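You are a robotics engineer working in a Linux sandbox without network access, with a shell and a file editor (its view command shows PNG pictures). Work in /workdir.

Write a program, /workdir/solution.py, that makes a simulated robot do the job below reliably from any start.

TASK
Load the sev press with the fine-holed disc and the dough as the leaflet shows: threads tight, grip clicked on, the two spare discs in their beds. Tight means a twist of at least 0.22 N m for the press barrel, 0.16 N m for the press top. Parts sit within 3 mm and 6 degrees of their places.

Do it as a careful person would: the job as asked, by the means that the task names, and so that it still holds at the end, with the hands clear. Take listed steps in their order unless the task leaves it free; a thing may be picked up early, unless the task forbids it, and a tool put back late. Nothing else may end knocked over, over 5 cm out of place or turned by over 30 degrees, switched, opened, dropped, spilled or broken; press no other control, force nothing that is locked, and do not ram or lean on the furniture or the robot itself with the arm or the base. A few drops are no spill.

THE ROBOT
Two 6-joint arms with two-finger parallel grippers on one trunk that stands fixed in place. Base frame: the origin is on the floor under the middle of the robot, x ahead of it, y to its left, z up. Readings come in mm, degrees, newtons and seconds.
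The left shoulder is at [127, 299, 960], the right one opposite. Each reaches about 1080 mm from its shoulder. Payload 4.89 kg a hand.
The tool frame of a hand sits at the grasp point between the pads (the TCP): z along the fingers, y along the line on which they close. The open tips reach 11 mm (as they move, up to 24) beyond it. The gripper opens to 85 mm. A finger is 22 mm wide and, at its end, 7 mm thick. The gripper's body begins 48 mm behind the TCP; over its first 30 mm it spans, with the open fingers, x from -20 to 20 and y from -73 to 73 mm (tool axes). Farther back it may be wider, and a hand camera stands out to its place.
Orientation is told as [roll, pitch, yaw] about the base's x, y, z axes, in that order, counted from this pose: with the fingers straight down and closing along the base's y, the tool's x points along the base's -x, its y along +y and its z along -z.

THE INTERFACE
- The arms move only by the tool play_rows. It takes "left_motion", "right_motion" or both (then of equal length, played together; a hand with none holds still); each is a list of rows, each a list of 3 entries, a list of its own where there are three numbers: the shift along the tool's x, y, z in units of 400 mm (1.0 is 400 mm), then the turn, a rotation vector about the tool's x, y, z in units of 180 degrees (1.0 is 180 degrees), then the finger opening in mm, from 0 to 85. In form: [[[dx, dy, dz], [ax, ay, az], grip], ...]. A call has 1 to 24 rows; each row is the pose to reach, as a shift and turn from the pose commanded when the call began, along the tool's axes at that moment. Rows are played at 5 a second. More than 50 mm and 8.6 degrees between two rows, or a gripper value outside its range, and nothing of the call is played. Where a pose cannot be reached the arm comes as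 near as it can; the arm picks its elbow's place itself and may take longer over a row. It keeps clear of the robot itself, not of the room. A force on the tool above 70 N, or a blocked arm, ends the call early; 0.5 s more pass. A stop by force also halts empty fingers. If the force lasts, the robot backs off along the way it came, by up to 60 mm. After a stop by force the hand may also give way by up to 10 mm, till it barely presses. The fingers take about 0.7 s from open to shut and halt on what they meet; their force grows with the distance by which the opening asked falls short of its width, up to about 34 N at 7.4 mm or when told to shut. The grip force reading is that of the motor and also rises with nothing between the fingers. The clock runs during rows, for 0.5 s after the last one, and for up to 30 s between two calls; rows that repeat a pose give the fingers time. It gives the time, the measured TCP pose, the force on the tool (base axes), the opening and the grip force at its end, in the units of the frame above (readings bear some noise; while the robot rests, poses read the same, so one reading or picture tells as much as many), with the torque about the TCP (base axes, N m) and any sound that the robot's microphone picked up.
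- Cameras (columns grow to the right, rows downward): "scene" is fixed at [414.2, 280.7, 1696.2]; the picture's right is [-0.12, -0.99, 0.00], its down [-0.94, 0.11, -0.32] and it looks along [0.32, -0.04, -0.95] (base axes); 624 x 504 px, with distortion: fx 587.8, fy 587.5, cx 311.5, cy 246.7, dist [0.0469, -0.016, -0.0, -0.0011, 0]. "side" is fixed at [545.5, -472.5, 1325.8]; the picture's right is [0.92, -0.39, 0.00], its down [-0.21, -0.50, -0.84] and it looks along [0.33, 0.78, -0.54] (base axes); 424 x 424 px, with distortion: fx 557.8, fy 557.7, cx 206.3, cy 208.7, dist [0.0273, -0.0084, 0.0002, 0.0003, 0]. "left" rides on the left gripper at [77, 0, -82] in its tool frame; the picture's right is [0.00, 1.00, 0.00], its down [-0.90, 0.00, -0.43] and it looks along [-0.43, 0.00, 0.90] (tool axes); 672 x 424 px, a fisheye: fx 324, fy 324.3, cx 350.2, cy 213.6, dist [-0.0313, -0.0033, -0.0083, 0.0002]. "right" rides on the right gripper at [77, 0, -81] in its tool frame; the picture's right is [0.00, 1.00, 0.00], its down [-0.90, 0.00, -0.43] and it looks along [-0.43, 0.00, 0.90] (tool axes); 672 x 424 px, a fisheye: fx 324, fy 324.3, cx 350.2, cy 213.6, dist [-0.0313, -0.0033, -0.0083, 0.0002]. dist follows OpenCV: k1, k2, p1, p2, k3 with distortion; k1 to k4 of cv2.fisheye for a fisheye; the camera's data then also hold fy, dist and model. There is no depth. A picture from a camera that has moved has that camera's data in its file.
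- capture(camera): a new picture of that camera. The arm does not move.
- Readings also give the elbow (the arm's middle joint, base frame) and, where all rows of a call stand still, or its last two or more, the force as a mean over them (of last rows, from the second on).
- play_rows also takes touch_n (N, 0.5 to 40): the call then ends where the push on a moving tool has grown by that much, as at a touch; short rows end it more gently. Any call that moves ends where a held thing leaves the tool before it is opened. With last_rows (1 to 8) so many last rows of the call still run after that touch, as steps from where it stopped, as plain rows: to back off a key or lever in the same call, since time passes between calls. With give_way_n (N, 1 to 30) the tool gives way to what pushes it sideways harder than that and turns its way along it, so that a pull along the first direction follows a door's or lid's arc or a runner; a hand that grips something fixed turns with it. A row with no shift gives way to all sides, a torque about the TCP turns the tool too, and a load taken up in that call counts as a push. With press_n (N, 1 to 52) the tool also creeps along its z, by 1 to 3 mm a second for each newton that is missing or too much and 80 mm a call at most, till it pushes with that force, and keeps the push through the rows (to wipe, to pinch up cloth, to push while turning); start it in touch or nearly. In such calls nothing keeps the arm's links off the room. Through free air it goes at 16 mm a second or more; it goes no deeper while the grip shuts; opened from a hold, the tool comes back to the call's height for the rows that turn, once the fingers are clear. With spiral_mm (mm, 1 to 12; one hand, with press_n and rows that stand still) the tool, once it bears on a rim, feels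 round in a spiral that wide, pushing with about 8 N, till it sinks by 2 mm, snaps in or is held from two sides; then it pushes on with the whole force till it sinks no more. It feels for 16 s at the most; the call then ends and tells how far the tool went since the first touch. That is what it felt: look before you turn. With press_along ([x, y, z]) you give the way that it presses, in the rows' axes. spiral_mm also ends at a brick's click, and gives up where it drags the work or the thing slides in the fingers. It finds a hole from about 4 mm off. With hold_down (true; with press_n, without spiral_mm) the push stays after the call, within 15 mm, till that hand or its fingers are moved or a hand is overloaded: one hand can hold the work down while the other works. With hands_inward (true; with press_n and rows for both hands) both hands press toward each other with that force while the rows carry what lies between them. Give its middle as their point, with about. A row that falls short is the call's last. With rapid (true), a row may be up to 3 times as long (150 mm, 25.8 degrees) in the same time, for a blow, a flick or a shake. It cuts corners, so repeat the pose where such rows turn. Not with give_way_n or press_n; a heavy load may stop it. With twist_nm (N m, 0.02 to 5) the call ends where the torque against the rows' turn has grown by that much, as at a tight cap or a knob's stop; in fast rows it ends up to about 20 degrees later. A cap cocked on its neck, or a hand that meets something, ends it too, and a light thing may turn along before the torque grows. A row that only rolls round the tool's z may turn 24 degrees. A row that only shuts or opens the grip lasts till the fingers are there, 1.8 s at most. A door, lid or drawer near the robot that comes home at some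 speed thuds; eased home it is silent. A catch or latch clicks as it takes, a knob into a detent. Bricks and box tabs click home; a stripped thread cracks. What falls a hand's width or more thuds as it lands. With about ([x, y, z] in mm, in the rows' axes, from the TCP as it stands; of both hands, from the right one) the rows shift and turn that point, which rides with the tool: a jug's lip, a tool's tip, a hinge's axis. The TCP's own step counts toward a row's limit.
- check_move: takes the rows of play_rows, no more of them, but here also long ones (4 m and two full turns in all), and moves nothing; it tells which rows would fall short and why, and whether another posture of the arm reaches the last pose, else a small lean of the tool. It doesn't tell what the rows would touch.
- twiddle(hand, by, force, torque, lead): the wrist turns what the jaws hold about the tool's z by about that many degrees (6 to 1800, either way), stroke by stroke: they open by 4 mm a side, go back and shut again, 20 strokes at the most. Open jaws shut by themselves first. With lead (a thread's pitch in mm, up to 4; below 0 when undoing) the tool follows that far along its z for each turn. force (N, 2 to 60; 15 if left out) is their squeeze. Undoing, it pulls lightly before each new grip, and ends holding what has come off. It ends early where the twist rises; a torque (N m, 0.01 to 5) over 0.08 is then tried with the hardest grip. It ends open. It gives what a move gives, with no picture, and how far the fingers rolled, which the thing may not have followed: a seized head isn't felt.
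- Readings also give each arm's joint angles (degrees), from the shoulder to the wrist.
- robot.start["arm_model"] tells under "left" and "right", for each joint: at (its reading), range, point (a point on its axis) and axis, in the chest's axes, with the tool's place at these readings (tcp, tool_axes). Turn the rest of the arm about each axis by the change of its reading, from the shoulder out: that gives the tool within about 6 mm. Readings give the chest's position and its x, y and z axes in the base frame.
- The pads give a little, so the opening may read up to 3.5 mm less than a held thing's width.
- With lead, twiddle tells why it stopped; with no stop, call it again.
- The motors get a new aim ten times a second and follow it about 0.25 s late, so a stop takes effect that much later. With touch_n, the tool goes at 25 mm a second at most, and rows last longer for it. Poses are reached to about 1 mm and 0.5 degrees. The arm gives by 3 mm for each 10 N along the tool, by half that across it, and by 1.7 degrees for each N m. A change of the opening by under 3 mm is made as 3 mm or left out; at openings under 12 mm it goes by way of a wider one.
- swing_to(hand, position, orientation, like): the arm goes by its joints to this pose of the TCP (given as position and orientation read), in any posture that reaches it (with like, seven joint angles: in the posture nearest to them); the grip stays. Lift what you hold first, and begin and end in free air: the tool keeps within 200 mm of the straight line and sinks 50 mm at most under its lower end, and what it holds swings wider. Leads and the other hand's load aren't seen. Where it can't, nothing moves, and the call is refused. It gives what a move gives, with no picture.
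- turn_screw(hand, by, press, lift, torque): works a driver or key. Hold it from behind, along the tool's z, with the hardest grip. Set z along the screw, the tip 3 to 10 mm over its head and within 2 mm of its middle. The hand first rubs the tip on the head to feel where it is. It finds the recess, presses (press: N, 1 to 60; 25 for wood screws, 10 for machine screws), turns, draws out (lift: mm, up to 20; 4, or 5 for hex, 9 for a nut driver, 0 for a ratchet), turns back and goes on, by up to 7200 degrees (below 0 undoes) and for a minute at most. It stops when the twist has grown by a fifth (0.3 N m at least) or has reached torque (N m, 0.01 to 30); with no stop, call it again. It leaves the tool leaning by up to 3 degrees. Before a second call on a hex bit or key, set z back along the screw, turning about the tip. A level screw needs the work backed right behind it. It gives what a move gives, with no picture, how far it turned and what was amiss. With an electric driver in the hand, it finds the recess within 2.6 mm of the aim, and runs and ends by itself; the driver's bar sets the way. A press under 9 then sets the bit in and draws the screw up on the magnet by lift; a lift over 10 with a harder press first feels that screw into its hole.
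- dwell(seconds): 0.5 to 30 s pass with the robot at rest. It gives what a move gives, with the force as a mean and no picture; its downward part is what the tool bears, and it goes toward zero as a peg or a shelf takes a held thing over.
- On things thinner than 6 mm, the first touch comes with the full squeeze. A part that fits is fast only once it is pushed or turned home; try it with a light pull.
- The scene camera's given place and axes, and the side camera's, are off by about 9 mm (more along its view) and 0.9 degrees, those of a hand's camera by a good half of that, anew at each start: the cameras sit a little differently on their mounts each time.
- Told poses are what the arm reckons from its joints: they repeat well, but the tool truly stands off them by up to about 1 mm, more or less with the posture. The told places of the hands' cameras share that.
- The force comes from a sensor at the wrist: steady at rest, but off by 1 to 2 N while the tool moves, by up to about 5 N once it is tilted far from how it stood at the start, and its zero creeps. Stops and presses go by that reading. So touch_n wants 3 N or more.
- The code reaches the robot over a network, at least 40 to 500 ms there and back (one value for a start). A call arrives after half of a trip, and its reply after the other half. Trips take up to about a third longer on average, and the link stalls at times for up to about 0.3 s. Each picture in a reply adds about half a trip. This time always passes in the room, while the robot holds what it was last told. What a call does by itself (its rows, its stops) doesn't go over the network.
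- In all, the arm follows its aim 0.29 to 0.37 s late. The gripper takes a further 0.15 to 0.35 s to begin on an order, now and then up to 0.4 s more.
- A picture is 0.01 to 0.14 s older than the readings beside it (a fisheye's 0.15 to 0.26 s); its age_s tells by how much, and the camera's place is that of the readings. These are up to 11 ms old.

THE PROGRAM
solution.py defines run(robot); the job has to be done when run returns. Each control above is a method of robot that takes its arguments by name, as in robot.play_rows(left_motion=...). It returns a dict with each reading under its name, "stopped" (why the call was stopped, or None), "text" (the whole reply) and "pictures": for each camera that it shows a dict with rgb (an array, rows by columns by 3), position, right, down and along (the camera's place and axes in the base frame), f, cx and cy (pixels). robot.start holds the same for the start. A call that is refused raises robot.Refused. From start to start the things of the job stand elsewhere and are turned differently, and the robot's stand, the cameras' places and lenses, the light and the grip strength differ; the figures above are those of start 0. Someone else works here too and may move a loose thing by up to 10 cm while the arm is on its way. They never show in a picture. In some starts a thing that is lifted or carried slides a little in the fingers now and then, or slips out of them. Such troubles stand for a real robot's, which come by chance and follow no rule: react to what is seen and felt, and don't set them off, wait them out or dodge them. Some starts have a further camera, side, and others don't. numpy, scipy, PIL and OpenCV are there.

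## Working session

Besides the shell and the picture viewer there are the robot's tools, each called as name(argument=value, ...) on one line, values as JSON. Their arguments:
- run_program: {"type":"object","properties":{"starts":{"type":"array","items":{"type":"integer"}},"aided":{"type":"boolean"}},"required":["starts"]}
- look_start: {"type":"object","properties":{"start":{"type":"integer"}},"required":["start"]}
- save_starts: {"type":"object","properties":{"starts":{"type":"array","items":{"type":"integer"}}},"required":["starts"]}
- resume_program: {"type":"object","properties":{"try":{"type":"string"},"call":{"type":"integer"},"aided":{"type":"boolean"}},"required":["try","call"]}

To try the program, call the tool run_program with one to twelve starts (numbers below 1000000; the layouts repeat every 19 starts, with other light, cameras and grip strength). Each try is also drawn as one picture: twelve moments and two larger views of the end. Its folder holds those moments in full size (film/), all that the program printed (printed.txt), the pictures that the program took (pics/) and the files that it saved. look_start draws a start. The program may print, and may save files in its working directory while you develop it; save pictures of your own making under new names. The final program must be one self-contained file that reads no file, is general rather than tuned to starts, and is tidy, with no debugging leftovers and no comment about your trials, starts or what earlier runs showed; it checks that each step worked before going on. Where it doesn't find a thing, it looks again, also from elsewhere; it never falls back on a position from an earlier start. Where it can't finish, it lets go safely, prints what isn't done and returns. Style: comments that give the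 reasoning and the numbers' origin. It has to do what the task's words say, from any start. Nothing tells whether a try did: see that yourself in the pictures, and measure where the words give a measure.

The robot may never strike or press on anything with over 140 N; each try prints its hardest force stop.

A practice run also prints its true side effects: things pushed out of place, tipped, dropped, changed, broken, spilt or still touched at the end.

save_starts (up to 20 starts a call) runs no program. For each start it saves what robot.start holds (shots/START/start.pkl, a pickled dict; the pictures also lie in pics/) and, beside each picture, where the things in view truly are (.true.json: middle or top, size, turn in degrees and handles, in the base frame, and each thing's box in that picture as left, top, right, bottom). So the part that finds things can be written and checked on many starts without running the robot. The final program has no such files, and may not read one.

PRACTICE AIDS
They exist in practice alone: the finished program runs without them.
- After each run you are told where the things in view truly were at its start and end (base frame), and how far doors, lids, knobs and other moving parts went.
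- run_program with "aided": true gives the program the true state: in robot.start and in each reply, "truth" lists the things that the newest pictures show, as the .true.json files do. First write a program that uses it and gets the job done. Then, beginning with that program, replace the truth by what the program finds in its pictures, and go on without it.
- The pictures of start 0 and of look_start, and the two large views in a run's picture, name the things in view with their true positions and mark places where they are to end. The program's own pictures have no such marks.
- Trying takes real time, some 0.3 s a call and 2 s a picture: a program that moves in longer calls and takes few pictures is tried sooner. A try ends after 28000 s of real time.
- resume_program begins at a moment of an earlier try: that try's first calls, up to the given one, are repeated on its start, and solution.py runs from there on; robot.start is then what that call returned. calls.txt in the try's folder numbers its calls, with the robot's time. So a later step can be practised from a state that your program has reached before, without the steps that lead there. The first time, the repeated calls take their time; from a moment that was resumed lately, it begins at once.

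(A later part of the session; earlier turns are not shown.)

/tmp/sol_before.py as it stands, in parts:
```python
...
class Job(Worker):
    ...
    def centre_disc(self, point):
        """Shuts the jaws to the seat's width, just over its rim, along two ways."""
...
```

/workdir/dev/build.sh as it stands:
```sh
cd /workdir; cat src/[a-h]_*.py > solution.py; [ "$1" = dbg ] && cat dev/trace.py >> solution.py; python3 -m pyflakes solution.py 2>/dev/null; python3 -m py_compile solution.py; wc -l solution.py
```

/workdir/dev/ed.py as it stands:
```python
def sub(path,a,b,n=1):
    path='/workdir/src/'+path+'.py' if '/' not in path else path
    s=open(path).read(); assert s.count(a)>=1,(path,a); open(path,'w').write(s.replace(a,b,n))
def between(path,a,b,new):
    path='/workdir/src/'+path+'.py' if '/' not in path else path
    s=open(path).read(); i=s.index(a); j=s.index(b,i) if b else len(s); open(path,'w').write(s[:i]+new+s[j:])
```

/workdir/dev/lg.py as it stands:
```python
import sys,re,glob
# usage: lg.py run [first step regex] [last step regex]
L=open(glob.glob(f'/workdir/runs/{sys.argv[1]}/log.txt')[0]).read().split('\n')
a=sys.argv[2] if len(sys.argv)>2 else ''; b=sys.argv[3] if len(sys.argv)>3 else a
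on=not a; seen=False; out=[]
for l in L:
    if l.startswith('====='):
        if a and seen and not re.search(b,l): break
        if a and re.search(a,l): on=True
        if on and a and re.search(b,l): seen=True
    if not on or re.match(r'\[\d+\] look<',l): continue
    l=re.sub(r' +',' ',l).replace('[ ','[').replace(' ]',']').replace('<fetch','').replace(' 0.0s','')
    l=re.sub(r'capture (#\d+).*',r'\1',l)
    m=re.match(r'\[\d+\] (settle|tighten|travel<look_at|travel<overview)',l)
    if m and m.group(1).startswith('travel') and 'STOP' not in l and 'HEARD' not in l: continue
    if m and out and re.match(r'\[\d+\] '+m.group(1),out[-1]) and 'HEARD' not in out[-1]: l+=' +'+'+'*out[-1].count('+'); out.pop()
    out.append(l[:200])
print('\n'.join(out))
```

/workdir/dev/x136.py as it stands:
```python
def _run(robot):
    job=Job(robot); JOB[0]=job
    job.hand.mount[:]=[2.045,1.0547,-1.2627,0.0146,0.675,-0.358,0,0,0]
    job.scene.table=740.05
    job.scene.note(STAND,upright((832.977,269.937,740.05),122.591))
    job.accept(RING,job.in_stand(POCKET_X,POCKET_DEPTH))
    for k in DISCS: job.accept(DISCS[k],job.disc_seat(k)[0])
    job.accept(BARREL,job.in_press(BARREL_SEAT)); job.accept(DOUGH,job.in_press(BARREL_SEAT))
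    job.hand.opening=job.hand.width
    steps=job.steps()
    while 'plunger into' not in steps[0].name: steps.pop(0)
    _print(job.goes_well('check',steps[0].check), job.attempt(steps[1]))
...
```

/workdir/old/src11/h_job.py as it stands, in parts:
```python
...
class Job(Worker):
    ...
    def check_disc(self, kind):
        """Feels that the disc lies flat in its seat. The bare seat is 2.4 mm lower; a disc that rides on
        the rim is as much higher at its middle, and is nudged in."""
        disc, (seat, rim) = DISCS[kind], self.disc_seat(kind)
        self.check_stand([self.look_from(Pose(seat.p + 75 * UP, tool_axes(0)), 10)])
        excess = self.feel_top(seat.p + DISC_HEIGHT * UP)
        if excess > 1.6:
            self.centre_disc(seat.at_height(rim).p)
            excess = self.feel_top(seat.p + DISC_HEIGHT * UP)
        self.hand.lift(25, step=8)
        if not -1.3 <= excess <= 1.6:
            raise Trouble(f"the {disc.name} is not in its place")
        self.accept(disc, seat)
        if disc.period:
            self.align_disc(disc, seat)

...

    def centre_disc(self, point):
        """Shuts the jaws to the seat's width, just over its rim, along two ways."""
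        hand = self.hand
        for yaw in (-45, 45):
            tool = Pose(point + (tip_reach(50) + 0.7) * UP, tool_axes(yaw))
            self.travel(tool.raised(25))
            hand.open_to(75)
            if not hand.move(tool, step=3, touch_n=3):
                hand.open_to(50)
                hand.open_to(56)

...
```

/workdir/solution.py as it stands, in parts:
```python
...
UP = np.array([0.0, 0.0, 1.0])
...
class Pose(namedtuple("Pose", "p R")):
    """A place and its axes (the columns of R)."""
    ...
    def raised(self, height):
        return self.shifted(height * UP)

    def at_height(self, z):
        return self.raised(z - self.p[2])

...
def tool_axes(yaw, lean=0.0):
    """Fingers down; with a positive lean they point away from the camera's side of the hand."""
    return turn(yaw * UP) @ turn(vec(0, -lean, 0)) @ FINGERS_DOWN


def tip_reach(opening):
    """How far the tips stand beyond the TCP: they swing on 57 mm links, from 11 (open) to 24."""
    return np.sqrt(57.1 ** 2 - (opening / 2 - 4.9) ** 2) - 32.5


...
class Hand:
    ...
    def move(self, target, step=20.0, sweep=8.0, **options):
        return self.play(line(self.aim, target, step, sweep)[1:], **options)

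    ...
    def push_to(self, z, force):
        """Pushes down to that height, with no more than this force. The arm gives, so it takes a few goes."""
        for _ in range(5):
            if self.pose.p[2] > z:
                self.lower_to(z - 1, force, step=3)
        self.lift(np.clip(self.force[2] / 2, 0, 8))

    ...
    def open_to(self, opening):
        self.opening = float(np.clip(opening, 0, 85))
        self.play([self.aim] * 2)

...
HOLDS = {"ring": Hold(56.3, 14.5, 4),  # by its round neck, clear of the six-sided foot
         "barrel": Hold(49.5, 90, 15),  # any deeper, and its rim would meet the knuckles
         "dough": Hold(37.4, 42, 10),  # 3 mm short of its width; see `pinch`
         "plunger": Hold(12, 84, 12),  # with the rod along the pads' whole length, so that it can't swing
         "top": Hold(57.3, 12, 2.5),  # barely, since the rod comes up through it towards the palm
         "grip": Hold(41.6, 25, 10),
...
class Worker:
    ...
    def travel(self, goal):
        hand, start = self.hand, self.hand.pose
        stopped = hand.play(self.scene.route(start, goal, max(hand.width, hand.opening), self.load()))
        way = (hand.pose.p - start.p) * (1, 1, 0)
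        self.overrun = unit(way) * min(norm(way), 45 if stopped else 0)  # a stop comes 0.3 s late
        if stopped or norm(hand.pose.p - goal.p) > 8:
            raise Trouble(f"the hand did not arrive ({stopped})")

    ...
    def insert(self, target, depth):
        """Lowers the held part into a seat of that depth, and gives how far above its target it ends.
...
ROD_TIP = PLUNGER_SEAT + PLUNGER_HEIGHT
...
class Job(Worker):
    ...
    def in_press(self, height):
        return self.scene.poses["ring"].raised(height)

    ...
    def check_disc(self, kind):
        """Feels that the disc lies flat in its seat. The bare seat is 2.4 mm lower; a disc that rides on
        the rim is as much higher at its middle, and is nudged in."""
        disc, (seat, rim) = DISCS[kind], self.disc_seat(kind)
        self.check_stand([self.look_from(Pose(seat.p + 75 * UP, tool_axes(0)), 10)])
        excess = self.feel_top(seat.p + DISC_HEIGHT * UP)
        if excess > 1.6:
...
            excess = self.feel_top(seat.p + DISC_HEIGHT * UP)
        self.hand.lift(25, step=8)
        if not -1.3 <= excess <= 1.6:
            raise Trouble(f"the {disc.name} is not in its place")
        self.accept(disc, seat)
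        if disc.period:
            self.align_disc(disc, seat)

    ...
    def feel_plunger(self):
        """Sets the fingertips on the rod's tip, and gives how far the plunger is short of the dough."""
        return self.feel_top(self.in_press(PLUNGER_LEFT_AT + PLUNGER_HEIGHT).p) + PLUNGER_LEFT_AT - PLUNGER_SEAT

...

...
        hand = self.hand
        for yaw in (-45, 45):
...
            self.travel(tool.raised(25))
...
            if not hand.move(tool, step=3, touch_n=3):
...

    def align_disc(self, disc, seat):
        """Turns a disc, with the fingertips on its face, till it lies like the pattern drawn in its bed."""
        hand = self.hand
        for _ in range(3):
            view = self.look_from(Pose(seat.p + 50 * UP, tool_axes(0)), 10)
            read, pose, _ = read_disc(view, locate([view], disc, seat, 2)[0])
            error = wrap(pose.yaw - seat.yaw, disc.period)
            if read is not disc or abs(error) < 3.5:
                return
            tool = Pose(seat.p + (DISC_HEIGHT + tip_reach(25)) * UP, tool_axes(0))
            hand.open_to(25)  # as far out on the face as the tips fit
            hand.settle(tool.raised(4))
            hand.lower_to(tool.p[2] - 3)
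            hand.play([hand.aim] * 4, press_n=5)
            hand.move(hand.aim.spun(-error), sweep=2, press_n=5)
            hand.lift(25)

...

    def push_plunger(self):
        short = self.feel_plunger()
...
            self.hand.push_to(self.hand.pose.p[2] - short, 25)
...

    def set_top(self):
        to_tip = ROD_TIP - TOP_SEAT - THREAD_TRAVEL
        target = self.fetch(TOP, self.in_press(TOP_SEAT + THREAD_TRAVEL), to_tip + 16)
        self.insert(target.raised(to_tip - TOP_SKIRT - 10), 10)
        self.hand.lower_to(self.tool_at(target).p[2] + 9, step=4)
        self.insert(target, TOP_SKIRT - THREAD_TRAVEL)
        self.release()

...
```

```bash
cd /workdir && python3 dev/lg.py 095_start136 | cut -c1-150 | head -60
```

```text
[1] travel<feel_top [865.6 218.3 1009.2] [0.9 0.2 -0.1] F [0. -0.5 0.2] T 0.0 w 40.5 0.0 
[2] open_to<feel_top [865.6 218.3 1009.2] [0.9 0.2 -0.1] F [0. -0.5 0.3] T 0.0 w 0.0 21.2 
[3] feel_top<feel_plunger [865.9 217.6 978.8] [0. -0.1 -0.1] F [-0.3 0.1 0.5] T -0.01 w 0.0 21.7 
[4] lower_to<feel_top [866.4 217.9 977.5] [0. -0.2 -0.1] F [0.2 0.2 0.8] T 0.01 w 0.0 21.4 touch
 > feel_top [866.4 217.7 948.8] -> 4.26
[5] lift<check_plunger [866.6 217.8 1001.9] [0. -0.1 -0.1] F [-0.3 0. -0.5] T 0.0 w 0.0 20.6 
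===== plunger down onto the dough t=642
[6] travel<feel_top [866.5 218.1 1012.8] [0. -0.2 -0.1] F [-0.4 0.5 0.2] T -0.02 w 0.0 21.4 
[7] open_to<feel_top [866.5 218.1 1012.8] [0. -0.2 -0.1] F [-0.5 0.3 -0.1] T -0.02 w 0.0 21.5 
[8] feel_top<feel_plunger [866.6 217.9 979.3] [0. -0.1 -0.1] F [-0.3 0.6 0.3] T 0.0 w 0.0 21.2 
[9] lower_to<feel_top [866.1 217.9 977.2] [-0.2 0.3 -0.1] F [0.2 0.4 1.1] T 0.01 w 0.0 21.7 touch
 > feel_top [866.4 217.7 948.8] -> 3.96
[10] lower_to<push_to [866.1 218.1 963.1] [-0.2 0.1 -0.1] F [0.5 -0.1 6.1] T 0.02 w 0.0 19.2 
[11] lower_to<push_to [866.4 218.4 962.2] [-0.2 0. -0.1] F [0.2 0.5 9.6] T 0.02 w 0.0 18.2 
[12] lower_to<push_to [866.8 217.5 960.8] [-0.2 0. -0.1] F [0. 0. 10.3] T 0.01 w 0.0 19.3 
[13] lift<push_to [866.8 217.5 960.7] [-0.2 0.3 -0.1] F [-0.2 -0.9 0.9] T 0.02 w 0.0 21.5 
[14] travel<look_from [865.8 217.8 981.5] [-0.1 0. -59.7] F [0. 0.5 0.1] T 0.0 w 84.9 0.0 
[16] #0
[17] travel<look_from [865.9 217.8 981.4] [0. -0.1 60.1] F [0.2 0.1 0.2] T 0.0 w 85.1 0.0 
[19] #1
 > fit [2] plunger <[870.9 217.7 825.3] y122.6 t0.0> -> (<[870.7 217.5 827.1] y122.6 t0.0> 0.46)
 > locate [2] stand <[833. 269.9 740.] y122.6 t0.0> -> (<[833.6 267.8 740.] y122.5 t0.0> 0.99) 0.1s
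PRINT plunger down onto the dough: the plunger is not in its place
[20] travel<feel_top [865.7 217.8 1013.] [-0.1 -0.1 -0.1] F [0.3 -0.2 -0.8] T -0.01 w 85.1 0.1 
[21] open_to<feel_top [865.7 217.8 1013.] [-0.1 -0.1 -0.1] F [0.1 -0.4 -0.5] T -0.02 w 0.0 22.4 
[22] feel_top<feel_plunger [866. 217.6 979.1] [-0.1 -0.1 -0.1] F [0.2 -0.3 0.7] T 0.01 w 0.0 22.6 
[23] lower_to<feel_top [866.1 217.7 960.7] [-0.1 -0.1 -0.1] F [-0.6 -0.4 1.] T 0.02 w 0.0 21.8 touch
 > feel_top [866.4 217.7 948.8] -> -12.54
[24] lift<push_to [866.1 217.7 960.8] [-0.1 -0.1 -0.1] F [-0.5 -0.4 0.5] T 0.02 w 0.0 22.7 
[25] travel<look_from [866.4 217.8 981.8] [0.3 0.3 -59.8] F [-0.8 0.3 0.1] T 0.01 w 85.1 0.1 
[27] #2
[28] travel<look_from [867. 217.9 981.7] [0.4 0. 60.1] F [-0.5 0.1 0.2] T -0.01 w 85.1 0.1 
[30] #3
 > fit [2] plunger <[870.9 217.7 826.8] y122.6 t0.0> -> (<[870.3 217.5 827.3] y122.6 t0.0> 0.44)
 > locate [2] stand <[833. 269.9 740.] y122.6 t0.0> -> (<[833.5 268.2 740.] y122.6 t0.0> 0.99) 0.1s
PRINT plunger down onto the dough: the plunger is not in its place
[31] travel<feel_top [866.6 217.9 1013.2] [0.2 0. -0.1] F [0.6 0. 0.3] T -0.01 w 85.1 0.0 
[32] open_to<feel_top [866.6 217.9 1013.2] [0.2 0. -0.1] F [0.1 0.2 0.2] T -0.02 w 0.0 21.3 
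[33] feel_top<feel_plunger [866.5 217.7 978.9] [0.2 0. -0.1] F [-0.2 -0.1 0.5] T 0.02 w 0.0 21.4 
[34] lower_to<feel_top [866.4 218. 961.1] [0.2 0. -0.1] F [0.2 0.3 1.3] T 0.01 w 0.0 21.3 touch
 > feel_top [866.4 217.7 948.8] -> -12.14
[35] lift<push_to [866.4 218. 961.1] [0.2 0. -0.1] F [0.2 0.3 0.9] T 0.01 w 0.0 21.1 
[36] travel<look_from [866.5 218.2 981.3] [0.1 -0.2 -59.6] F [-0.5 0. -0.2] T 0.0 w 85.1 0.2 
[38] #4
[39] travel<look_from [866.8 217.5 981.9] [0. 0.1 60.1] F [0.1 0.5 0.2] T -0.01 w 85.1 0.1 
[41] #5
 > fit [2] plunger <[869.4 216.2 825.3] y122.6 t0.0> -> (<[869.5 217.3 827.3] y122.6 t0.0> 0.45)
 > locate [2] stand <[833. 269.9 740.] y122.6 t0.0> -> (<[833.6 268. 740.] y122.5 t0.0> 0.99) 0.1s
PRINT plunger down onto the dough: the plunger is not in its place
[42] travel<feel_top [866.6 217.7 1013.6] [-0.2 0. 0.2] F [0. 0.1 -0.4] T -0.02 w 85.1 0.0 
[43] open_to<feel_top [866.6 217.7 1013.6] [-0.2 0. 0.2] F [0. 0.2 -0.3] T -0.02 w 0.0 21.1 
[44] feel_top<feel_plunger [866.4 217.4 979.2] [-0.2 0. 0.2] F [0.5 -0.1 0.3] T 0.02 w 0.0 21.1 
[45] lower_to<feel_top [866.1 217.4 961.] [-0.2 0. 0.2] F [0.3 -0.1 0.9] T 0.01 w 0.0 21.0 touch
 > feel_top [866.4 217.7 948.8] -> -12.24
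[46] lift<push_to [866.2 217.4 961.] [-0.2 0. 0.2] F [0.3 0. 1.] T 0.01 w 0.0 21.5 
[47] travel<look_from [866.6 217.7 981.8] [-0.2 -0.1 59.8] F [0.1 -0.1 -0.4] T -0.02 w 85.1 0.1 
[49] #6
[50] travel<look_from [866.8 218. 982.] [0.1 0.1 -60.3] F [0. 0.2 0.2] T -0.01 w 85.1 0.1 
[52] #7
 > fit [2] plunger <[869.4 217.7 826.8] y122.6 t0.0> -> (<[869.2 217.1 827.5] y122.6 t0.0> 0.52)
```

```bash
cd /workdir && python3 - <<'E'
import sys; sys.path.insert(0,'dev')
from ed import *
between('h_job','    def centre_disc','    def align_disc','''    def centre(self, point, width):
        """Nudges something towards the point: the jaws shut to this width along two ways, with their
        tips at the point's height."""
        hand = self.hand
        for yaw in (-45, 45):
            tool = Pose(point + tip_reach(width) * UP, tool_axes(yaw))
            self.travel(tool.raised(25))
            hand.open_to(width + 29)
            if not hand.move(tool, step=3, touch_n=3):
                hand.open_to(width)
                hand.open_to(width + 10)

''')
sub('h_job','''            self.centre_disc(seat.at_height(rim).p)
''','''            # Jaws just over the rim meet only the edge that rides on it, so they may shut 3 mm too far.
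            self.centre(seat.at_height(rim + 0.3).p, 46)
''')
between('h_job','    def push_plunger','    def set_top','''    def push_plunger(self):
        short = self.feel_plunger()
        if short > 2:
            self.hand.push_to(self.hand.pose.p[2] - short, 25)
        else:  # it is down already, but may stand askew
            self.centre(self.in_press(ROD_TIP - 12).p, HOLDS["plunger"].width)

''')
E
cat >> dev/x136.py <<'E'
    for d in robot.D[::2]: _print({k:(t['centre'],t['tilt']) for k,t in d['truth'].items() if k in('plunger','press barrel')})
E
sh dev/build.sh dbg; cat dev/x136.py >> solution.py
```

```text
1981 solution.py
```

resume_program(try="092_start136", call=296, aided=true)

```text
start 136: the program ran to its end; ended at 716 s after 39 calls; force stops 0; side effects: none; picture: runs/096_start136/film.png
truly, at the start (base frame, mm): sev press stand middle [834.0, 268.0, 754.0], turned 123.0 degrees; six-sided ring middle [661.0, 347.0, 749.0], turned -37.0 degrees; fine-holed disc middle [692.0, 185.0, 761.0], turned -90.0 degrees; potato dough roll middle [622.0, 165.0, 770.0], turned 66.0 degrees; plunger middle [909.0, 440.0, 795.0], turned 72.0 degrees; star disc middle [692.0, 107.0, 761.0], turned -90.0 degrees; slotted disc middle [692.0, 263.0, 761.0], turned -90.0 degrees; press barrel middle [716.0, 479.0, 765.0], turned -107.0 degrees; press top middle [836.0, 464.0, 753.0], turned -92.0 degrees; wooden palm grip middle [739.0, -2.0, 759.0], turned 75.0 degrees; disc board middle [692.0, 185.0, 750.0], turned -90.0 degrees; folded blue t-shirt middle [825.0, -178.0, 771.0], turned -89.0 degrees; folded blue t-shirt middle [823.0, -175.0, 750.0], turned -91.0 degrees; steel saucer middle [857.0, 50.0, 745.0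], turned 180.0 degrees
truly, at the end (base frame, mm): sev press stand middle [834.0, 268.0, 754.0], turned 123.0 degrees; six-sided ring middle [867.0, 217.0, 770.0], turned -60.0 degrees; plunger middle [866.0, 217.0, 882.0], turned 78.0 degrees; star disc middle [830.0, 275.0, 765.0], turned -176.0 degrees; slotted disc middle [797.0, 326.0, 765.0], turned -57.0 degrees; press barrel middle [867.0, 217.0, 820.0], turned 174.0 degrees; press top middle [837.0, 464.0, 753.0], turned -92.0 degrees; wooden palm grip middle [739.0, -2.0, 759.0], turned 75.0 degrees; sev press leaflet middle [1063.0, 226.0, 873.0], turned -90.0 degrees; steel saucer middle [857.0, 50.0, 745.0], turned 180.0 degrees; disc board middle [692.0, 185.0, 750.0], turned -90.0 degrees
True True
{'plunger': ([869.0, 217.0, 881.0], 3), 'press barrel': ([867.0, 217.0, 820.0], 0)}
{'plunger': ([866.0, 217.0, 882.0], 0), 'press barrel': ([867.0, 217.0, 820.0], 0)}
```

```bash
cd /workdir && python3 dev/lg.py 096_start136 | grep -E "centre|fit|PRINT" | cut -c1-130 | head -30
```

```text
 > fit [2] plunger <[869.4 216.2 828.3] y122.6 t0.0> -> (<[869.3 216. 827.5] y122.6 t0.0> 0.40)
PRINT plunger down onto the dough: the plunger is not in its place
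[24] travel<centre [866.5 217.7 974.7] [0.1 0.2 -45.2] F [0.1 0.2 -0.3] T 0.01 w 0.0 23.6 
[25] open_to<centre [866.5 217.7 974.8] [0.2 0.2 -45.2] F [0. 0.1 0.1] T 0.01 w 41.2 0.1 
[26] centre<push_plunger [866.8 217.7 949.3] [0.2 0.2 -45.2] F [0.4 -0.3 1.2] T 0.0 w 41.2 0.0 
[27] open_to<centre [866.8 217.7 949.2] [0.2 0.2 -45.2] F [0.4 -0.3 0.8] T 0.01 w 12.4 0.2 
[28] open_to<centre [866.8 217.8 949.3] [0.2 0.2 -45.2] F [0.5 0. 0.7] T 0.01 w 22.3 0.0 
[29] travel<centre [866.2 217.7 974.6] [0.3 0.1 44.9] F [0.4 -0.3 0.5] T 0.01 w 22.3 0.1 
[30] open_to<centre [866.2 217.7 974.7] [0.3 0.1 44.9] F [0. -0.3 0.6] T 0.02 w 41.2 0.0 
[31] centre<push_plunger [866.5 217.4 949.3] [0.3 0.1 44.9] F [0.1 -0.1 0.4] T 0.01 w 41.2 0.0 
[32] open_to<centre [866.4 217.4 949.2] [0.1 -0.3 44.9] F [0.3 -0.8 0.8] T 0.01 w 12.4 0.1 
[33] open_to<centre [866.4 217.4 949.2] [0.1 -0.3 44.9] F [0.3 -0.7 1.] T 0.01 w 22.3 0.0 
 > fit [2] plunger <[866.4 217.7 826.8] y122.6 t0.0> -> (<[866.2 216.8 827.4] y122.6 t0.0> 0.89)
```

```bash
cd /workdir && sh dev/build.sh && awk 'length>120' solution.py; grep -n "centre_disc\|open(" solution.py; cp -r src old/src12; diff -r old/src11 src | grep -c '^[<>]'
df -h /workdir | tail -1
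```

```text
1907 solution.py
48
/dev/vda        252G  3.9G   78G   5% /
```

run_program(starts=[149,150,151,152,153,154,155,156,157,158,159,160])

```text
start 149: the program ran to its end; ended at 963 s after 458 calls; force stops 0; side effects: none; picture: runs/097_start149/film.png
truly, at the start (base frame, mm): sev press stand middle [801.0, 234.0, 754.0], turned -95.0 degrees; six-sided ring middle [659.0, 370.0, 749.0], turned -93.0 degrees; fine-holed disc middle [679.0, 178.0, 761.0], turned -91.0 degrees; potato dough roll middle [808.0, 4.0, 770.0], turned -85.0 degrees; plunger middle [889.0, 506.0, 795.0], turned 48.0 degrees; star disc middle [678.0, 100.0, 761.0], turned -91.0 degrees; slotted disc middle [680.0, 256.0, 761.0], turned -91.0 degrees; press barrel middle [763.0, 495.0, 765.0], turned -61.0 degrees; press top middle [800.0, 401.0, 753.0], turned -51.0 degrees; wooden palm grip middle [767.0, 70.0, 759.0], turned -27.0 degrees; disc board middle [679.0, 178.0, 750.0], turned -91.0 degrees; folded blue t-shirt middle [825.0, -178.0, 771.0], turned -89.0 degrees; folded blue t-shirt middle [823.0, -175.0, 750.0], turned -91.0 degrees; steel saucer middle [857.0, 50.0, 745.0], turned 180.0 degrees
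truly, at the end (base frame, mm): sev press stand middle [801.0, 234.0, 754.0], turned -95.0 degrees; six-sided ring middle [807.0, 295.0, 770.0], turned -99.0 degrees; fine-holed disc middle [806.0, 295.0, 766.0], turned 3.0 degrees; potato dough roll middle [806.0, 294.0, 797.0], turned -70.0 degrees; plunger middle [808.0, 295.0, 882.0], turned 52.0 degrees; star disc middle [801.0, 226.0, 765.0], turned -153.0 degrees; slotted disc middle [794.0, 165.0, 765.0], turned -95.0 degrees; press barrel middle [807.0, 295.0, 820.0], turned -28.0 degrees; press top middle [807.0, 295.0, 874.0], turned 14.0 degrees; wooden palm grip middle [808.0, 295.0, 943.0], turned -72.0 degrees; disc board middle [679.0, 178.0, 750.0], turned -91.0 degrees
The sev press is loaded.

start 150: the program ran to its end; ended at 988 s after 477 calls; force stops 0; side effects: none; picture: runs/097_start150/film.png
truly, at the start (base frame, mm): sev press stand middle [850.0, 221.0, 754.0], turned -90.0 degrees; six-sided ring middle [716.0, 339.0, 749.0], turned -56.0 degrees; fine-holed disc middle [747.0, 172.0, 761.0], turned -91.0 degrees; potato dough roll middle [740.0, 13.0, 770.0], turned -41.0 degrees; plunger middle [958.0, 139.0, 795.0], turned 86.0 degrees; star disc middle [745.0, 94.0, 761.0], turned -91.0 degrees; slotted disc middle [748.0, 250.0, 761.0], turned -91.0 degrees; press barrel middle [709.0, 462.0, 765.0], turned 90.0 degrees; press top middle [834.0, 414.0, 753.0], turned 165.0 degrees; wooden palm grip middle [677.0, 214.0, 759.0], turned 170.0 degrees; disc board middle [747.0, 172.0, 750.0], turned -91.0 degrees; folded blue t-shirt middle [875.0, -178.0, 771.0], turned -89.0 degrees; folded blue t-shirt middle [873.0, -175.0, 750.0], turned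 -91.0 degrees; steel saucer middle [907.0, 50.0, 745.0], turned 180.0 degrees
truly, at the end (base frame, mm): sev press stand middle [850.0, 221.0, 754.0], turned -91.0 degrees; six-sided ring middle [850.0, 282.0, 770.0], turned -35.0 degrees; fine-holed disc middle [851.0, 282.0, 766.0], turned -85.0 degrees; potato dough roll middle [850.0, 282.0, 797.0], turned -23.0 degrees; plunger middle [850.0, 282.0, 882.0], turned 102.0 degrees; star disc middle [850.0, 215.0, 765.0], turned -32.0 degrees; slotted disc middle [849.0, 152.0, 765.0], turned -91.0 degrees; press barrel middle [850.0, 282.0, 820.0], turned 66.0 degrees; press top middle [850.0, 282.0, 874.0], turned 170.0 degrees; wooden palm grip middle [850.0, 282.0, 943.0], turned 180.0 degrees; disc board middle [747.0, 172.0, 750.0], turned -91.0 degrees
The sev press is loaded.

start 151: the program ran to its end; ended at 1156 s after 558 calls; force stops 0; side effects: none; picture: runs/097_start151/film.png
truly, at the start (base frame, mm): sev press stand middle [891.0, 242.0, 754.0], turned -95.0 degrees; six-sided ring middle [1006.0, 395.0, 749.0], turned 57.0 degrees; fine-holed disc middle [774.0, 147.0, 761.0], turned -83.0 degrees; potato dough roll middle [886.0, 78.0, 770.0], turned 82.0 degrees; plunger middle [997.0, 236.0, 795.0], turned -174.0 degrees; star disc middle [783.0, 70.0, 761.0], turned -83.0 degrees; slotted disc middle [764.0, 225.0, 761.0], turned -83.0 degrees; press barrel middle [828.0, 482.0, 765.0], turned -50.0 degrees; press top middle [783.0, 366.0, 753.0], turned -104.0 degrees; wooden palm grip middle [859.0, -8.0, 759.0], turned -72.0 degrees; disc board middle [774.0, 147.0, 750.0], turned -83.0 degrees
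truly, at the end (base frame, mm): sev press stand middle [891.0, 241.0, 754.0], turned -95.0 degrees; six-sided ring middle [896.0, 302.0, 770.0], turned 81.0 degrees; fine-holed disc middle [896.0, 303.0, 766.0], turned -2.0 degrees; potato dough roll middle [898.0, 302.0, 797.0], turned 46.0 degrees; plunger middle [897.0, 302.0, 882.0], turned 175.0 degrees; star disc middle [890.0, 235.0, 765.0], turned 24.0 degrees; slotted disc middle [885.0, 173.0, 765.0], turned 85.0 degrees; press barrel middle [896.0, 302.0, 820.0], turned 171.0 degrees; press top middle [896.0, 302.0, 874.0], turned -100.0 degrees; wooden palm grip middle [897.0, 302.0, 943.0], turned -116.0 degrees; disc board middle [774.0, 147.0, 750.0], turned -83.0 degrees
top over the rod: the hand did not arrive (stopped in row 5 (left hand): the held thing left the tool; the commanded pose is now the measured one)
top over the rod: the top is not in its place
The sev press is loaded.

start 152: the program ran to its end; ended at 944 s after 461 calls; force stops 0; side effects: none; picture: runs/097_start152/film.png
truly, at the start (base frame, mm): sev press stand middle [847.0, 229.0, 754.0], turned -110.0 degrees; six-sided ring middle [711.0, 439.0, 749.0], turned 24.0 degrees; fine-holed disc middle [660.0, 250.0, 761.0], turned -98.0 degrees; potato dough roll middle [967.0, -14.0, 770.0], turned -101.0 degrees; plunger middle [906.0, 434.0, 795.0], turned 168.0 degrees; star disc middle [649.0, 172.0, 761.0], turned -98.0 degrees; slotted disc middle [671.0, 327.0, 761.0], turned -98.0 degrees; press barrel middle [627.0, 462.0, 765.0], turned -13.0 degrees; press top middle [811.0, 424.0, 753.0], turned 51.0 degrees; wooden palm grip middle [703.0, 8.0, 759.0], turned -36.0 degrees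; disc board middle [660.0, 250.0, 750.0], turned -98.0 degrees; folded blue t-shirt middle [825.0, -178.0, 771.0], turned -89.0 degrees; steel saucer middle [857.0, 50.0, 745.0], turned 180.0 degrees; folded blue t-shirt middle [823.0, -175.0, 750.0], turned -91.0 degrees
truly, at the end (base frame, mm): sev press stand middle [847.0, 229.0, 754.0], turned -110.0 degrees; six-sided ring middle [868.0, 286.0, 770.0], turned 66.0 degrees; fine-holed disc middle [868.0, 287.0, 766.0], turned -172.0 degrees; potato dough roll middle [867.0, 287.0, 797.0], turned -87.0 degrees; plunger middle [869.0, 287.0, 882.0], turned 175.0 degrees; star disc middle [845.0, 222.0, 765.0], turned -167.0 degrees; slotted disc middle [823.0, 164.0, 765.0], turned -113.0 degrees; press barrel middle [868.0, 286.0, 820.0], turned -43.0 degrees; press top middle [868.0, 286.0, 874.0], turned 59.0 degrees; wooden palm grip middle [869.0, 287.0, 943.0], turned -26.0 degrees; disc board middle [660.0, 250.0, 750.0], turned -98.0 degrees
The sev press is loaded.

start 153: the program ran to its end; ended at 1297 s after 571 calls; force stops 0; side effects: none; picture: runs/097_start153/film.png
truly, at the start (base frame, mm): sev press stand middle [831.0, 295.0, 754.0], turned -91.0 degrees; six-sided ring middle [684.0, 351.0, 749.0], turned -124.0 degrees; fine-holed disc middle [694.0, 161.0, 761.0], turned -90.0 degrees; potato dough roll middle [763.0, 103.0, 770.0], turned 13.0 degrees; plunger middle [928.0, 373.0, 795.0], turned -52.0 degrees; star disc middle [694.0, 83.0, 761.0], turned -90.0 degrees; slotted disc middle [694.0, 239.0, 761.0], turned -90.0 degrees; press barrel middle [788.0, 496.0, 765.0], turned -9.0 degrees; press top middle [896.0, 483.0, 753.0], turned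 111.0 degrees; wooden palm grip middle [615.0, 108.0, 759.0], turned 126.0 degrees; disc board middle [694.0, 161.0, 750.0], turned -90.0 degrees; folded blue t-shirt middle [825.0, -128.0, 771.0], turned -89.0 degrees; folded blue t-shirt middle [823.0, -125.0, 750.0], turned -91.0 degrees; steel saucer middle [857.0, 100.0, 745.0], turned 180.0 degrees
truly, at the end (base frame, mm): sev press stand middle [779.0, 337.0, 754.0], turned -92.0 degrees; six-sided ring middle [781.0, 398.0, 770.0], turned -96.0 degrees; fine-holed disc middle [781.0, 399.0, 766.0], turned 4.0 degrees; potato dough roll middle [782.0, 398.0, 797.0], turned 12.0 degrees; plunger middle [781.0, 399.0, 882.0], turned -46.0 degrees; star disc middle [779.0, 329.0, 765.0], turned -91.0 degrees; slotted disc middle [777.0, 267.0, 765.0], turned -92.0 degrees; press barrel middle [781.0, 398.0, 820.0], turned 158.0 degrees; press top middle [781.0, 398.0, 874.0], turned 115.0 degrees; wooden palm grip middle [781.0, 399.0, 943.0], turned 135.0 degrees; disc board middle [694.0, 161.0, 750.0], turned -90.0 degrees
finding the stand: the views of the stand disagree
barrel into the ring: the hand did not arrive (stopped in row 7 (left hand): the held thing left the tool; the commanded pose is now the measured one)
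barrel into the ring: the barrel is not in its place
The sev press is loaded.

start 154: the program ran to its end; ended at 1798 s after 765 calls; force stops 0; side effects: none; picture: runs/097_start154/film.png
truly, at the start (base frame, mm): sev press stand middle [831.0, 284.0, 754.0], turned -73.0 degrees; six-sided ring middle [693.0, 368.0, 749.0], turned 1.0 degrees; fine-holed disc middle [693.0, 203.0, 761.0], turned -79.0 degrees; potato dough roll middle [891.0, 128.0, 770.0], turned -94.0 degrees; plunger middle [872.0, 476.0, 795.0], turned 61.0 degrees; star disc middle [708.0, 127.0, 761.0], turned -79.0 degrees; slotted disc middle [678.0, 280.0, 761.0], turned -79.0 degrees; press barrel middle [668.0, 486.0, 765.0], turned 109.0 degrees; press top middle [783.0, 461.0, 753.0], turned -30.0 degrees; wooden palm grip middle [717.0, -7.0, 759.0], turned -122.0 degrees; disc board middle [693.0, 203.0, 750.0], turned -79.0 degrees
truly, at the end (base frame, mm): sev press stand middle [832.0, 284.0, 754.0], turned -73.0 degrees; six-sided ring middle [813.0, 342.0, 770.0], turned 44.0 degrees; fine-holed disc middle [814.0, 342.0, 766.0], turned -81.0 degrees; potato dough roll middle [813.0, 342.0, 797.0], turned -61.0 degrees; plunger middle [814.0, 342.0, 882.0], turned 69.0 degrees; star disc middle [834.0, 277.0, 765.0], turned -15.0 degrees; slotted disc middle [851.0, 217.0, 765.0], turned -73.0 degrees; press barrel middle [813.0, 342.0, 820.0], turned -113.0 degrees; press top middle [814.0, 342.0, 873.0], turned -21.0 degrees; wooden palm grip middle [717.0, -7.0, 759.0], turned -122.0 degrees; disc board middle [693.0, 203.0, 750.0], turned -79.0 degrees
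barrel into the ring: the barrel is not where it was
barrel into the ring: the barrel is not in its place
top over the rod: the top is not in its place
top over the rod: the top is not to be seen
top over the rod: the top is not in its place
top over the rod: the top is not to be seen
top over the rod: the top is not in its place
top over the rod: the top is not to be seen
top over the rod: the top is not in its place
top over the rod: the top is not to be seen
top over the rod: the top is not in its place
top over the rod: the top is not to be seen
top over the rod: the top is not in its place
top over the rod: the top is not to be seen
top over the rod: the top is not in its place
top over the rod: the top is not to be seen
top over the rod: the top is not in its place
Not done: top over the rod; top screwed tight; grip onto the rod; grip clicked on; stand back in its place

start 155: the program ran to its end; ended at 1127 s after 498 calls; force stops 0; side effects: none; picture: runs/097_start155/film.png
truly, at the start (base frame, mm): sev press stand middle [834.0, 268.0, 754.0], turned 123.0 degrees; six-sided ring middle [661.0, 347.0, 749.0], turned -37.0 degrees; fine-holed disc middle [692.0, 185.0, 761.0], turned -90.0 degrees; potato dough roll middle [622.0, 165.0, 770.0], turned 66.0 degrees; plunger middle [909.0, 440.0, 795.0], turned 72.0 degrees; star disc middle [692.0, 107.0, 761.0], turned -90.0 degrees; slotted disc middle [692.0, 263.0, 761.0], turned -90.0 degrees; press barrel middle [716.0, 479.0, 765.0], turned -107.0 degrees; press top middle [836.0, 464.0, 753.0], turned -92.0 degrees; wooden palm grip middle [739.0, -2.0, 759.0], turned 75.0 degrees; disc board middle [692.0, 185.0, 750.0], turned -90.0 degrees; steel saucer middle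 [857.0, 50.0, 745.0], turned 180.0 degrees; folded blue t-shirt middle [825.0, -178.0, 771.0], turned -89.0 degrees
truly, at the end (base frame, mm): sev press stand middle [834.0, 268.0, 754.0], turned 123.0 degrees; six-sided ring middle [867.0, 216.0, 770.0], turned -61.0 degrees; fine-holed disc middle [868.0, 217.0, 766.0], turned -95.0 degrees; potato dough roll middle [866.0, 215.0, 797.0], turned 79.0 degrees; plunger middle [867.0, 216.0, 882.0], turned 76.0 degrees; star disc middle [830.0, 273.0, 765.0], turned 1.0 degrees; slotted disc middle [796.0, 327.0, 765.0], turned -58.0 degrees; press barrel middle [867.0, 216.0, 820.0], turned 170.0 degrees; press top middle [867.0, 216.0, 874.0], turned -81.0 degrees; wooden palm grip middle [867.0, 216.0, 943.0], turned 79.0 degrees; disc board middle [692.0, 185.0, 750.0], turned -90.0 degrees
barrel into the ring: the hand did not arrive (stopped in row 10 (left hand): the held thing left the tool; the commanded pose is now the measured one)
barrel into the ring: the barrel is not in its place
plunger into the barrel: the plunger has slid in the jaws
plunger into the barrel: the plunger is not in its place
The sev press is loaded.

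start 156: the program ran to its end; ended at 885 s after 440 calls; force stops 0; side effects: none; picture: runs/097_start156/film.png
truly, at the start (base frame, mm): sev press stand middle [853.0, 237.0, 754.0], turned -120.0 degrees; six-sided ring middle [649.0, 323.0, 749.0], turned 63.0 degrees; fine-holed disc middle [672.0, 158.0, 761.0], turned -74.0 degrees; potato dough roll middle [930.0, 70.0, 770.0], turned -12.0 degrees; plunger middle [942.0, 477.0, 795.0], turned -158.0 degrees; star disc middle [694.0, 83.0, 761.0], turned -74.0 degrees; slotted disc middle [651.0, 233.0, 761.0], turned -74.0 degrees; press barrel middle [647.0, 455.0, 765.0], turned -133.0 degrees; press top middle [763.0, 449.0, 753.0], turned 0.0 degrees; wooden palm grip middle [744.0, -22.0, 759.0], turned 95.0 degrees; disc board middle [672.0, 158.0, 750.0], turned -74.0 degrees
truly, at the end (base frame, mm): sev press stand middle [853.0, 236.0, 754.0], turned -120.0 degrees; six-sided ring middle [884.0, 289.0, 770.0], turned 56.0 degrees; fine-holed disc middle [885.0, 288.0, 766.0], turned -9.0 degrees; potato dough roll middle [883.0, 290.0, 797.0], turned -7.0 degrees; plunger middle [885.0, 288.0, 882.0], turned -163.0 degrees; star disc middle [849.0, 230.0, 765.0], turned -1.0 degrees; slotted disc middle [818.0, 176.0, 765.0], turned 60.0 degrees; press barrel middle [884.0, 289.0, 820.0], turned -16.0 degrees; press top middle [884.0, 289.0, 874.0], turned -5.0 degrees; wooden palm grip middle [885.0, 288.0, 942.0], turned 165.0 degrees; disc board middle [672.0, 158.0, 750.0], turned -74.0 degrees
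The sev press is loaded.

start 157: the program ran to its end; ended at 1092 s after 521 calls; force stops 0; side effects: none; picture: runs/097_start157/film.png
truly, at the start (base frame, mm): sev press stand middle [864.0, 233.0, 754.0], turned -100.0 degrees; six-sided ring middle [727.0, 374.0, 749.0], turned -38.0 degrees; fine-holed disc middle [750.0, 190.0, 761.0], turned -90.0 degrees; potato dough roll middle [972.0, 155.0, 770.0], turned 102.0 degrees; plunger middle [925.0, 431.0, 795.0], turned 21.0 degrees; star disc middle [749.0, 112.0, 761.0], turned -90.0 degrees; slotted disc middle [750.0, 268.0, 761.0], turned -90.0 degrees; press barrel middle [723.0, 462.0, 792.0], turned 166.0 degrees; press top middle [820.0, 403.0, 753.0], turned 97.0 degrees; wooden palm grip middle [812.0, 41.0, 759.0], turned -86.0 degrees; disc board middle [750.0, 190.0, 750.0], turned -90.0 degrees; folded blue t-shirt middle [875.0, -178.0, 771.0], turned -89.0 degrees
truly, at the end (base frame, mm): sev press stand middle [864.0, 233.0, 754.0], turned -100.0 degrees; six-sided ring middle [875.0, 293.0, 770.0], turned -104.0 degrees; fine-holed disc middle [875.0, 293.0, 766.0], turned -95.0 degrees; potato dough roll middle [875.0, 295.0, 797.0], turned 97.0 degrees; plunger middle [875.0, 293.0, 882.0], turned 11.0 degrees; star disc middle [863.0, 227.0, 765.0], turned -101.0 degrees; slotted disc middle [851.0, 165.0, 765.0], turned -100.0 degrees; press barrel middle [875.0, 293.0, 820.0], turned 152.0 degrees; press top middle [875.0, 293.0, 874.0], turned 111.0 degrees; wooden palm grip middle [875.0, 293.0, 943.0], turned -82.0 degrees; disc board middle [750.0, 190.0, 750.0], turned -90.0 degrees
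plunger into the barrel: the plunger does not go in
plunger into the barrel: the plunger is not in its place
The sev press is loaded.

start 158: the program ran to its end; ended at 1243 s after 599 calls; force stops 0; side effects: none; picture: runs/097_start158/film.png
truly, at the start (base frame, mm): sev press stand middle [869.0, 241.0, 754.0], turned -80.0 degrees; six-sided ring middle [672.0, 367.0, 749.0], turned -24.0 degrees; fine-holed disc middle [715.0, 207.0, 761.0], turned -80.0 degrees; potato dough roll middle [754.0, 4.0, 770.0], turned -106.0 degrees; plunger middle [930.0, 456.0, 795.0], turned 13.0 degrees; star disc middle [728.0, 130.0, 761.0], turned -80.0 degrees; slotted disc middle [702.0, 284.0, 761.0], turned -80.0 degrees; press barrel middle [655.0, 460.0, 765.0], turned 173.0 degrees; press top middle [812.0, 440.0, 753.0], turned -141.0 degrees; wooden palm grip middle [683.0, 13.0, 759.0], turned -83.0 degrees; folded blue t-shirt middle [825.0, -178.0, 771.0], turned -89.0 degrees; disc board middle [715.0, 207.0, 750.0], turned -80.0 degrees; folded blue t-shirt middle [823.0, -175.0, 750.0], turned -91.0 degrees; steel saucer middle [857.0, 50.0, 745.0], turned 180.0 degrees
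truly, at the end (base frame, mm): sev press stand middle [868.0, 241.0, 754.0], turned -80.0 degrees; six-sided ring middle [857.0, 301.0, 770.0], turned -84.0 degrees; fine-holed disc middle [857.0, 301.0, 766.0], turned -6.0 degrees; potato dough roll middle [858.0, 300.0, 797.0], turned -110.0 degrees; plunger middle [857.0, 302.0, 882.0], turned 12.0 degrees; star disc middle [868.0, 234.0, 765.0], turned -20.0 degrees; slotted disc middle [880.0, 173.0, 765.0], turned -79.0 degrees; press barrel middle [857.0, 301.0, 820.0], turned 25.0 degrees; press top middle [857.0, 301.0, 874.0], turned -140.0 degrees; wooden palm grip middle [857.0, 302.0, 943.0], turned -83.0 degrees; disc board middle [715.0, 207.0, 750.0], turned -80.0 degrees
dough into the barrel: the dough has slipped out
dough into the barrel: the dough is not in its place
top over the rod: the top is not where it was
top over the rod: the top is not in its place
The sev press is loaded.

start 159: the program ran to its end; ended at 1148 s after 506 calls; force stops 0; side effects: none; picture: runs/097_start159/film.png
truly, at the start (base frame, mm): sev press stand middle [894.0, 318.0, 754.0], turned 93.0 degrees; six-sided ring middle [741.0, 500.0, 749.0], turned 25.0 degrees; fine-holed disc middle [698.0, 235.0, 761.0], turned -87.0 degrees; potato dough roll middle [625.0, 247.0, 770.0], turned -2.0 degrees; plunger middle [901.0, 485.0, 795.0], turned 129.0 degrees; star disc middle [702.0, 157.0, 761.0], turned -87.0 degrees; slotted disc middle [694.0, 313.0, 761.0], turned -87.0 degrees; press barrel middle [622.0, 520.0, 765.0], turned -98.0 degrees; press top middle [715.0, 402.0, 753.0], turned -132.0 degrees; wooden palm grip middle [674.0, 68.0, 759.0], turned -28.0 degrees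; disc board middle [698.0, 235.0, 750.0], turned -87.0 degrees; folded blue t-shirt middle [825.0, -128.0, 771.0], turned -89.0 degrees; folded blue t-shirt middle [823.0, -125.0, 750.0], turned -91.0 degrees; steel saucer middle [857.0, 100.0, 745.0], turned 180.0 degrees
truly, at the end (base frame, mm): sev press stand middle [895.0, 318.0, 754.0], turned 93.0 degrees; six-sided ring middle [897.0, 257.0, 770.0], turned 29.0 degrees; fine-holed disc middle [897.0, 258.0, 766.0], turned -95.0 degrees; potato dough roll middle [898.0, 256.0, 797.0], turned -86.0 degrees; plunger middle [898.0, 256.0, 882.0], turned 118.0 degrees; star disc middle [894.0, 326.0, 765.0], turned -87.0 degrees; slotted disc middle [892.0, 387.0, 765.0], turned -88.0 degrees; press barrel middle [897.0, 257.0, 820.0], turned -23.0 degrees; press top middle [897.0, 257.0, 874.0], turned -168.0 degrees; wooden palm grip middle [898.0, 256.0, 943.0], turned -36.0 degrees; disc board middle [698.0, 235.0, 750.0], turned -87.0 degrees
dough into the barrel: the jaws did not get hold of the dough
dough into the barrel: the dough is not in its place
The sev press is loaded.

start 160: the program ran to its end; ended at 1022 s after 514 calls; force stops 0; side effects: none; picture: runs/097_start160/film.png
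truly, at the start (base frame, mm): sev press stand middle [812.0, 225.0, 754.0], turned -100.0 degrees; six-sided ring middle [716.0, 443.0, 749.0], turned 10.0 degrees; fine-holed disc middle [689.0, 213.0, 761.0], turned -80.0 degrees; potato dough roll middle [756.0, 44.0, 770.0], turned 19.0 degrees; plunger middle [917.0, 410.0, 795.0], turned 60.0 degrees; star disc middle [702.0, 137.0, 761.0], turned -80.0 degrees; slotted disc middle [675.0, 290.0, 761.0], turned -80.0 degrees; press barrel middle [930.0, 260.0, 765.0], turned 70.0 degrees; press top middle [810.0, 409.0, 753.0], turned -175.0 degrees; wooden palm grip middle [658.0, -7.0, 759.0], turned -165.0 degrees; folded blue t-shirt middle [825.0, -178.0, 771.0], turned -89.0 degrees; disc board middle [689.0, 213.0, 750.0], turned -80.0 degrees; folded blue t-shirt middle [823.0, -175.0, 750.0], turned -91.0 degrees; steel saucer middle [857.0, 50.0, 745.0], turned 180.0 degrees
truly, at the end (base frame, mm): sev press stand middle [812.0, 225.0, 754.0], turned -100.0 degrees; six-sided ring middle [823.0, 285.0, 770.0], turned 16.0 degrees; fine-holed disc middle [823.0, 285.0, 766.0], turned -5.0 degrees; potato dough roll middle [822.0, 285.0, 797.0], turned 18.0 degrees; plunger middle [824.0, 285.0, 882.0], turned 59.0 degrees; star disc middle [811.0, 217.0, 765.0], turned -100.0 degrees; slotted disc middle [801.0, 158.0, 765.0], turned -101.0 degrees; press barrel middle [823.0, 285.0, 820.0], turned 30.0 degrees; press top middle [823.0, 285.0, 874.0], turned -177.0 degrees; wooden palm grip middle [824.0, 285.0, 943.0], turned -166.0 degrees; disc board middle [689.0, 213.0, 750.0], turned -80.0 degrees
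slotted disc into its bed: the hand did not arrive (stopped in row 1 (left hand): the held thing left the tool; the commanded pose is now the measured one)
slotted disc into its bed: the slotted disc is not in its place
The sev press is loaded.
```

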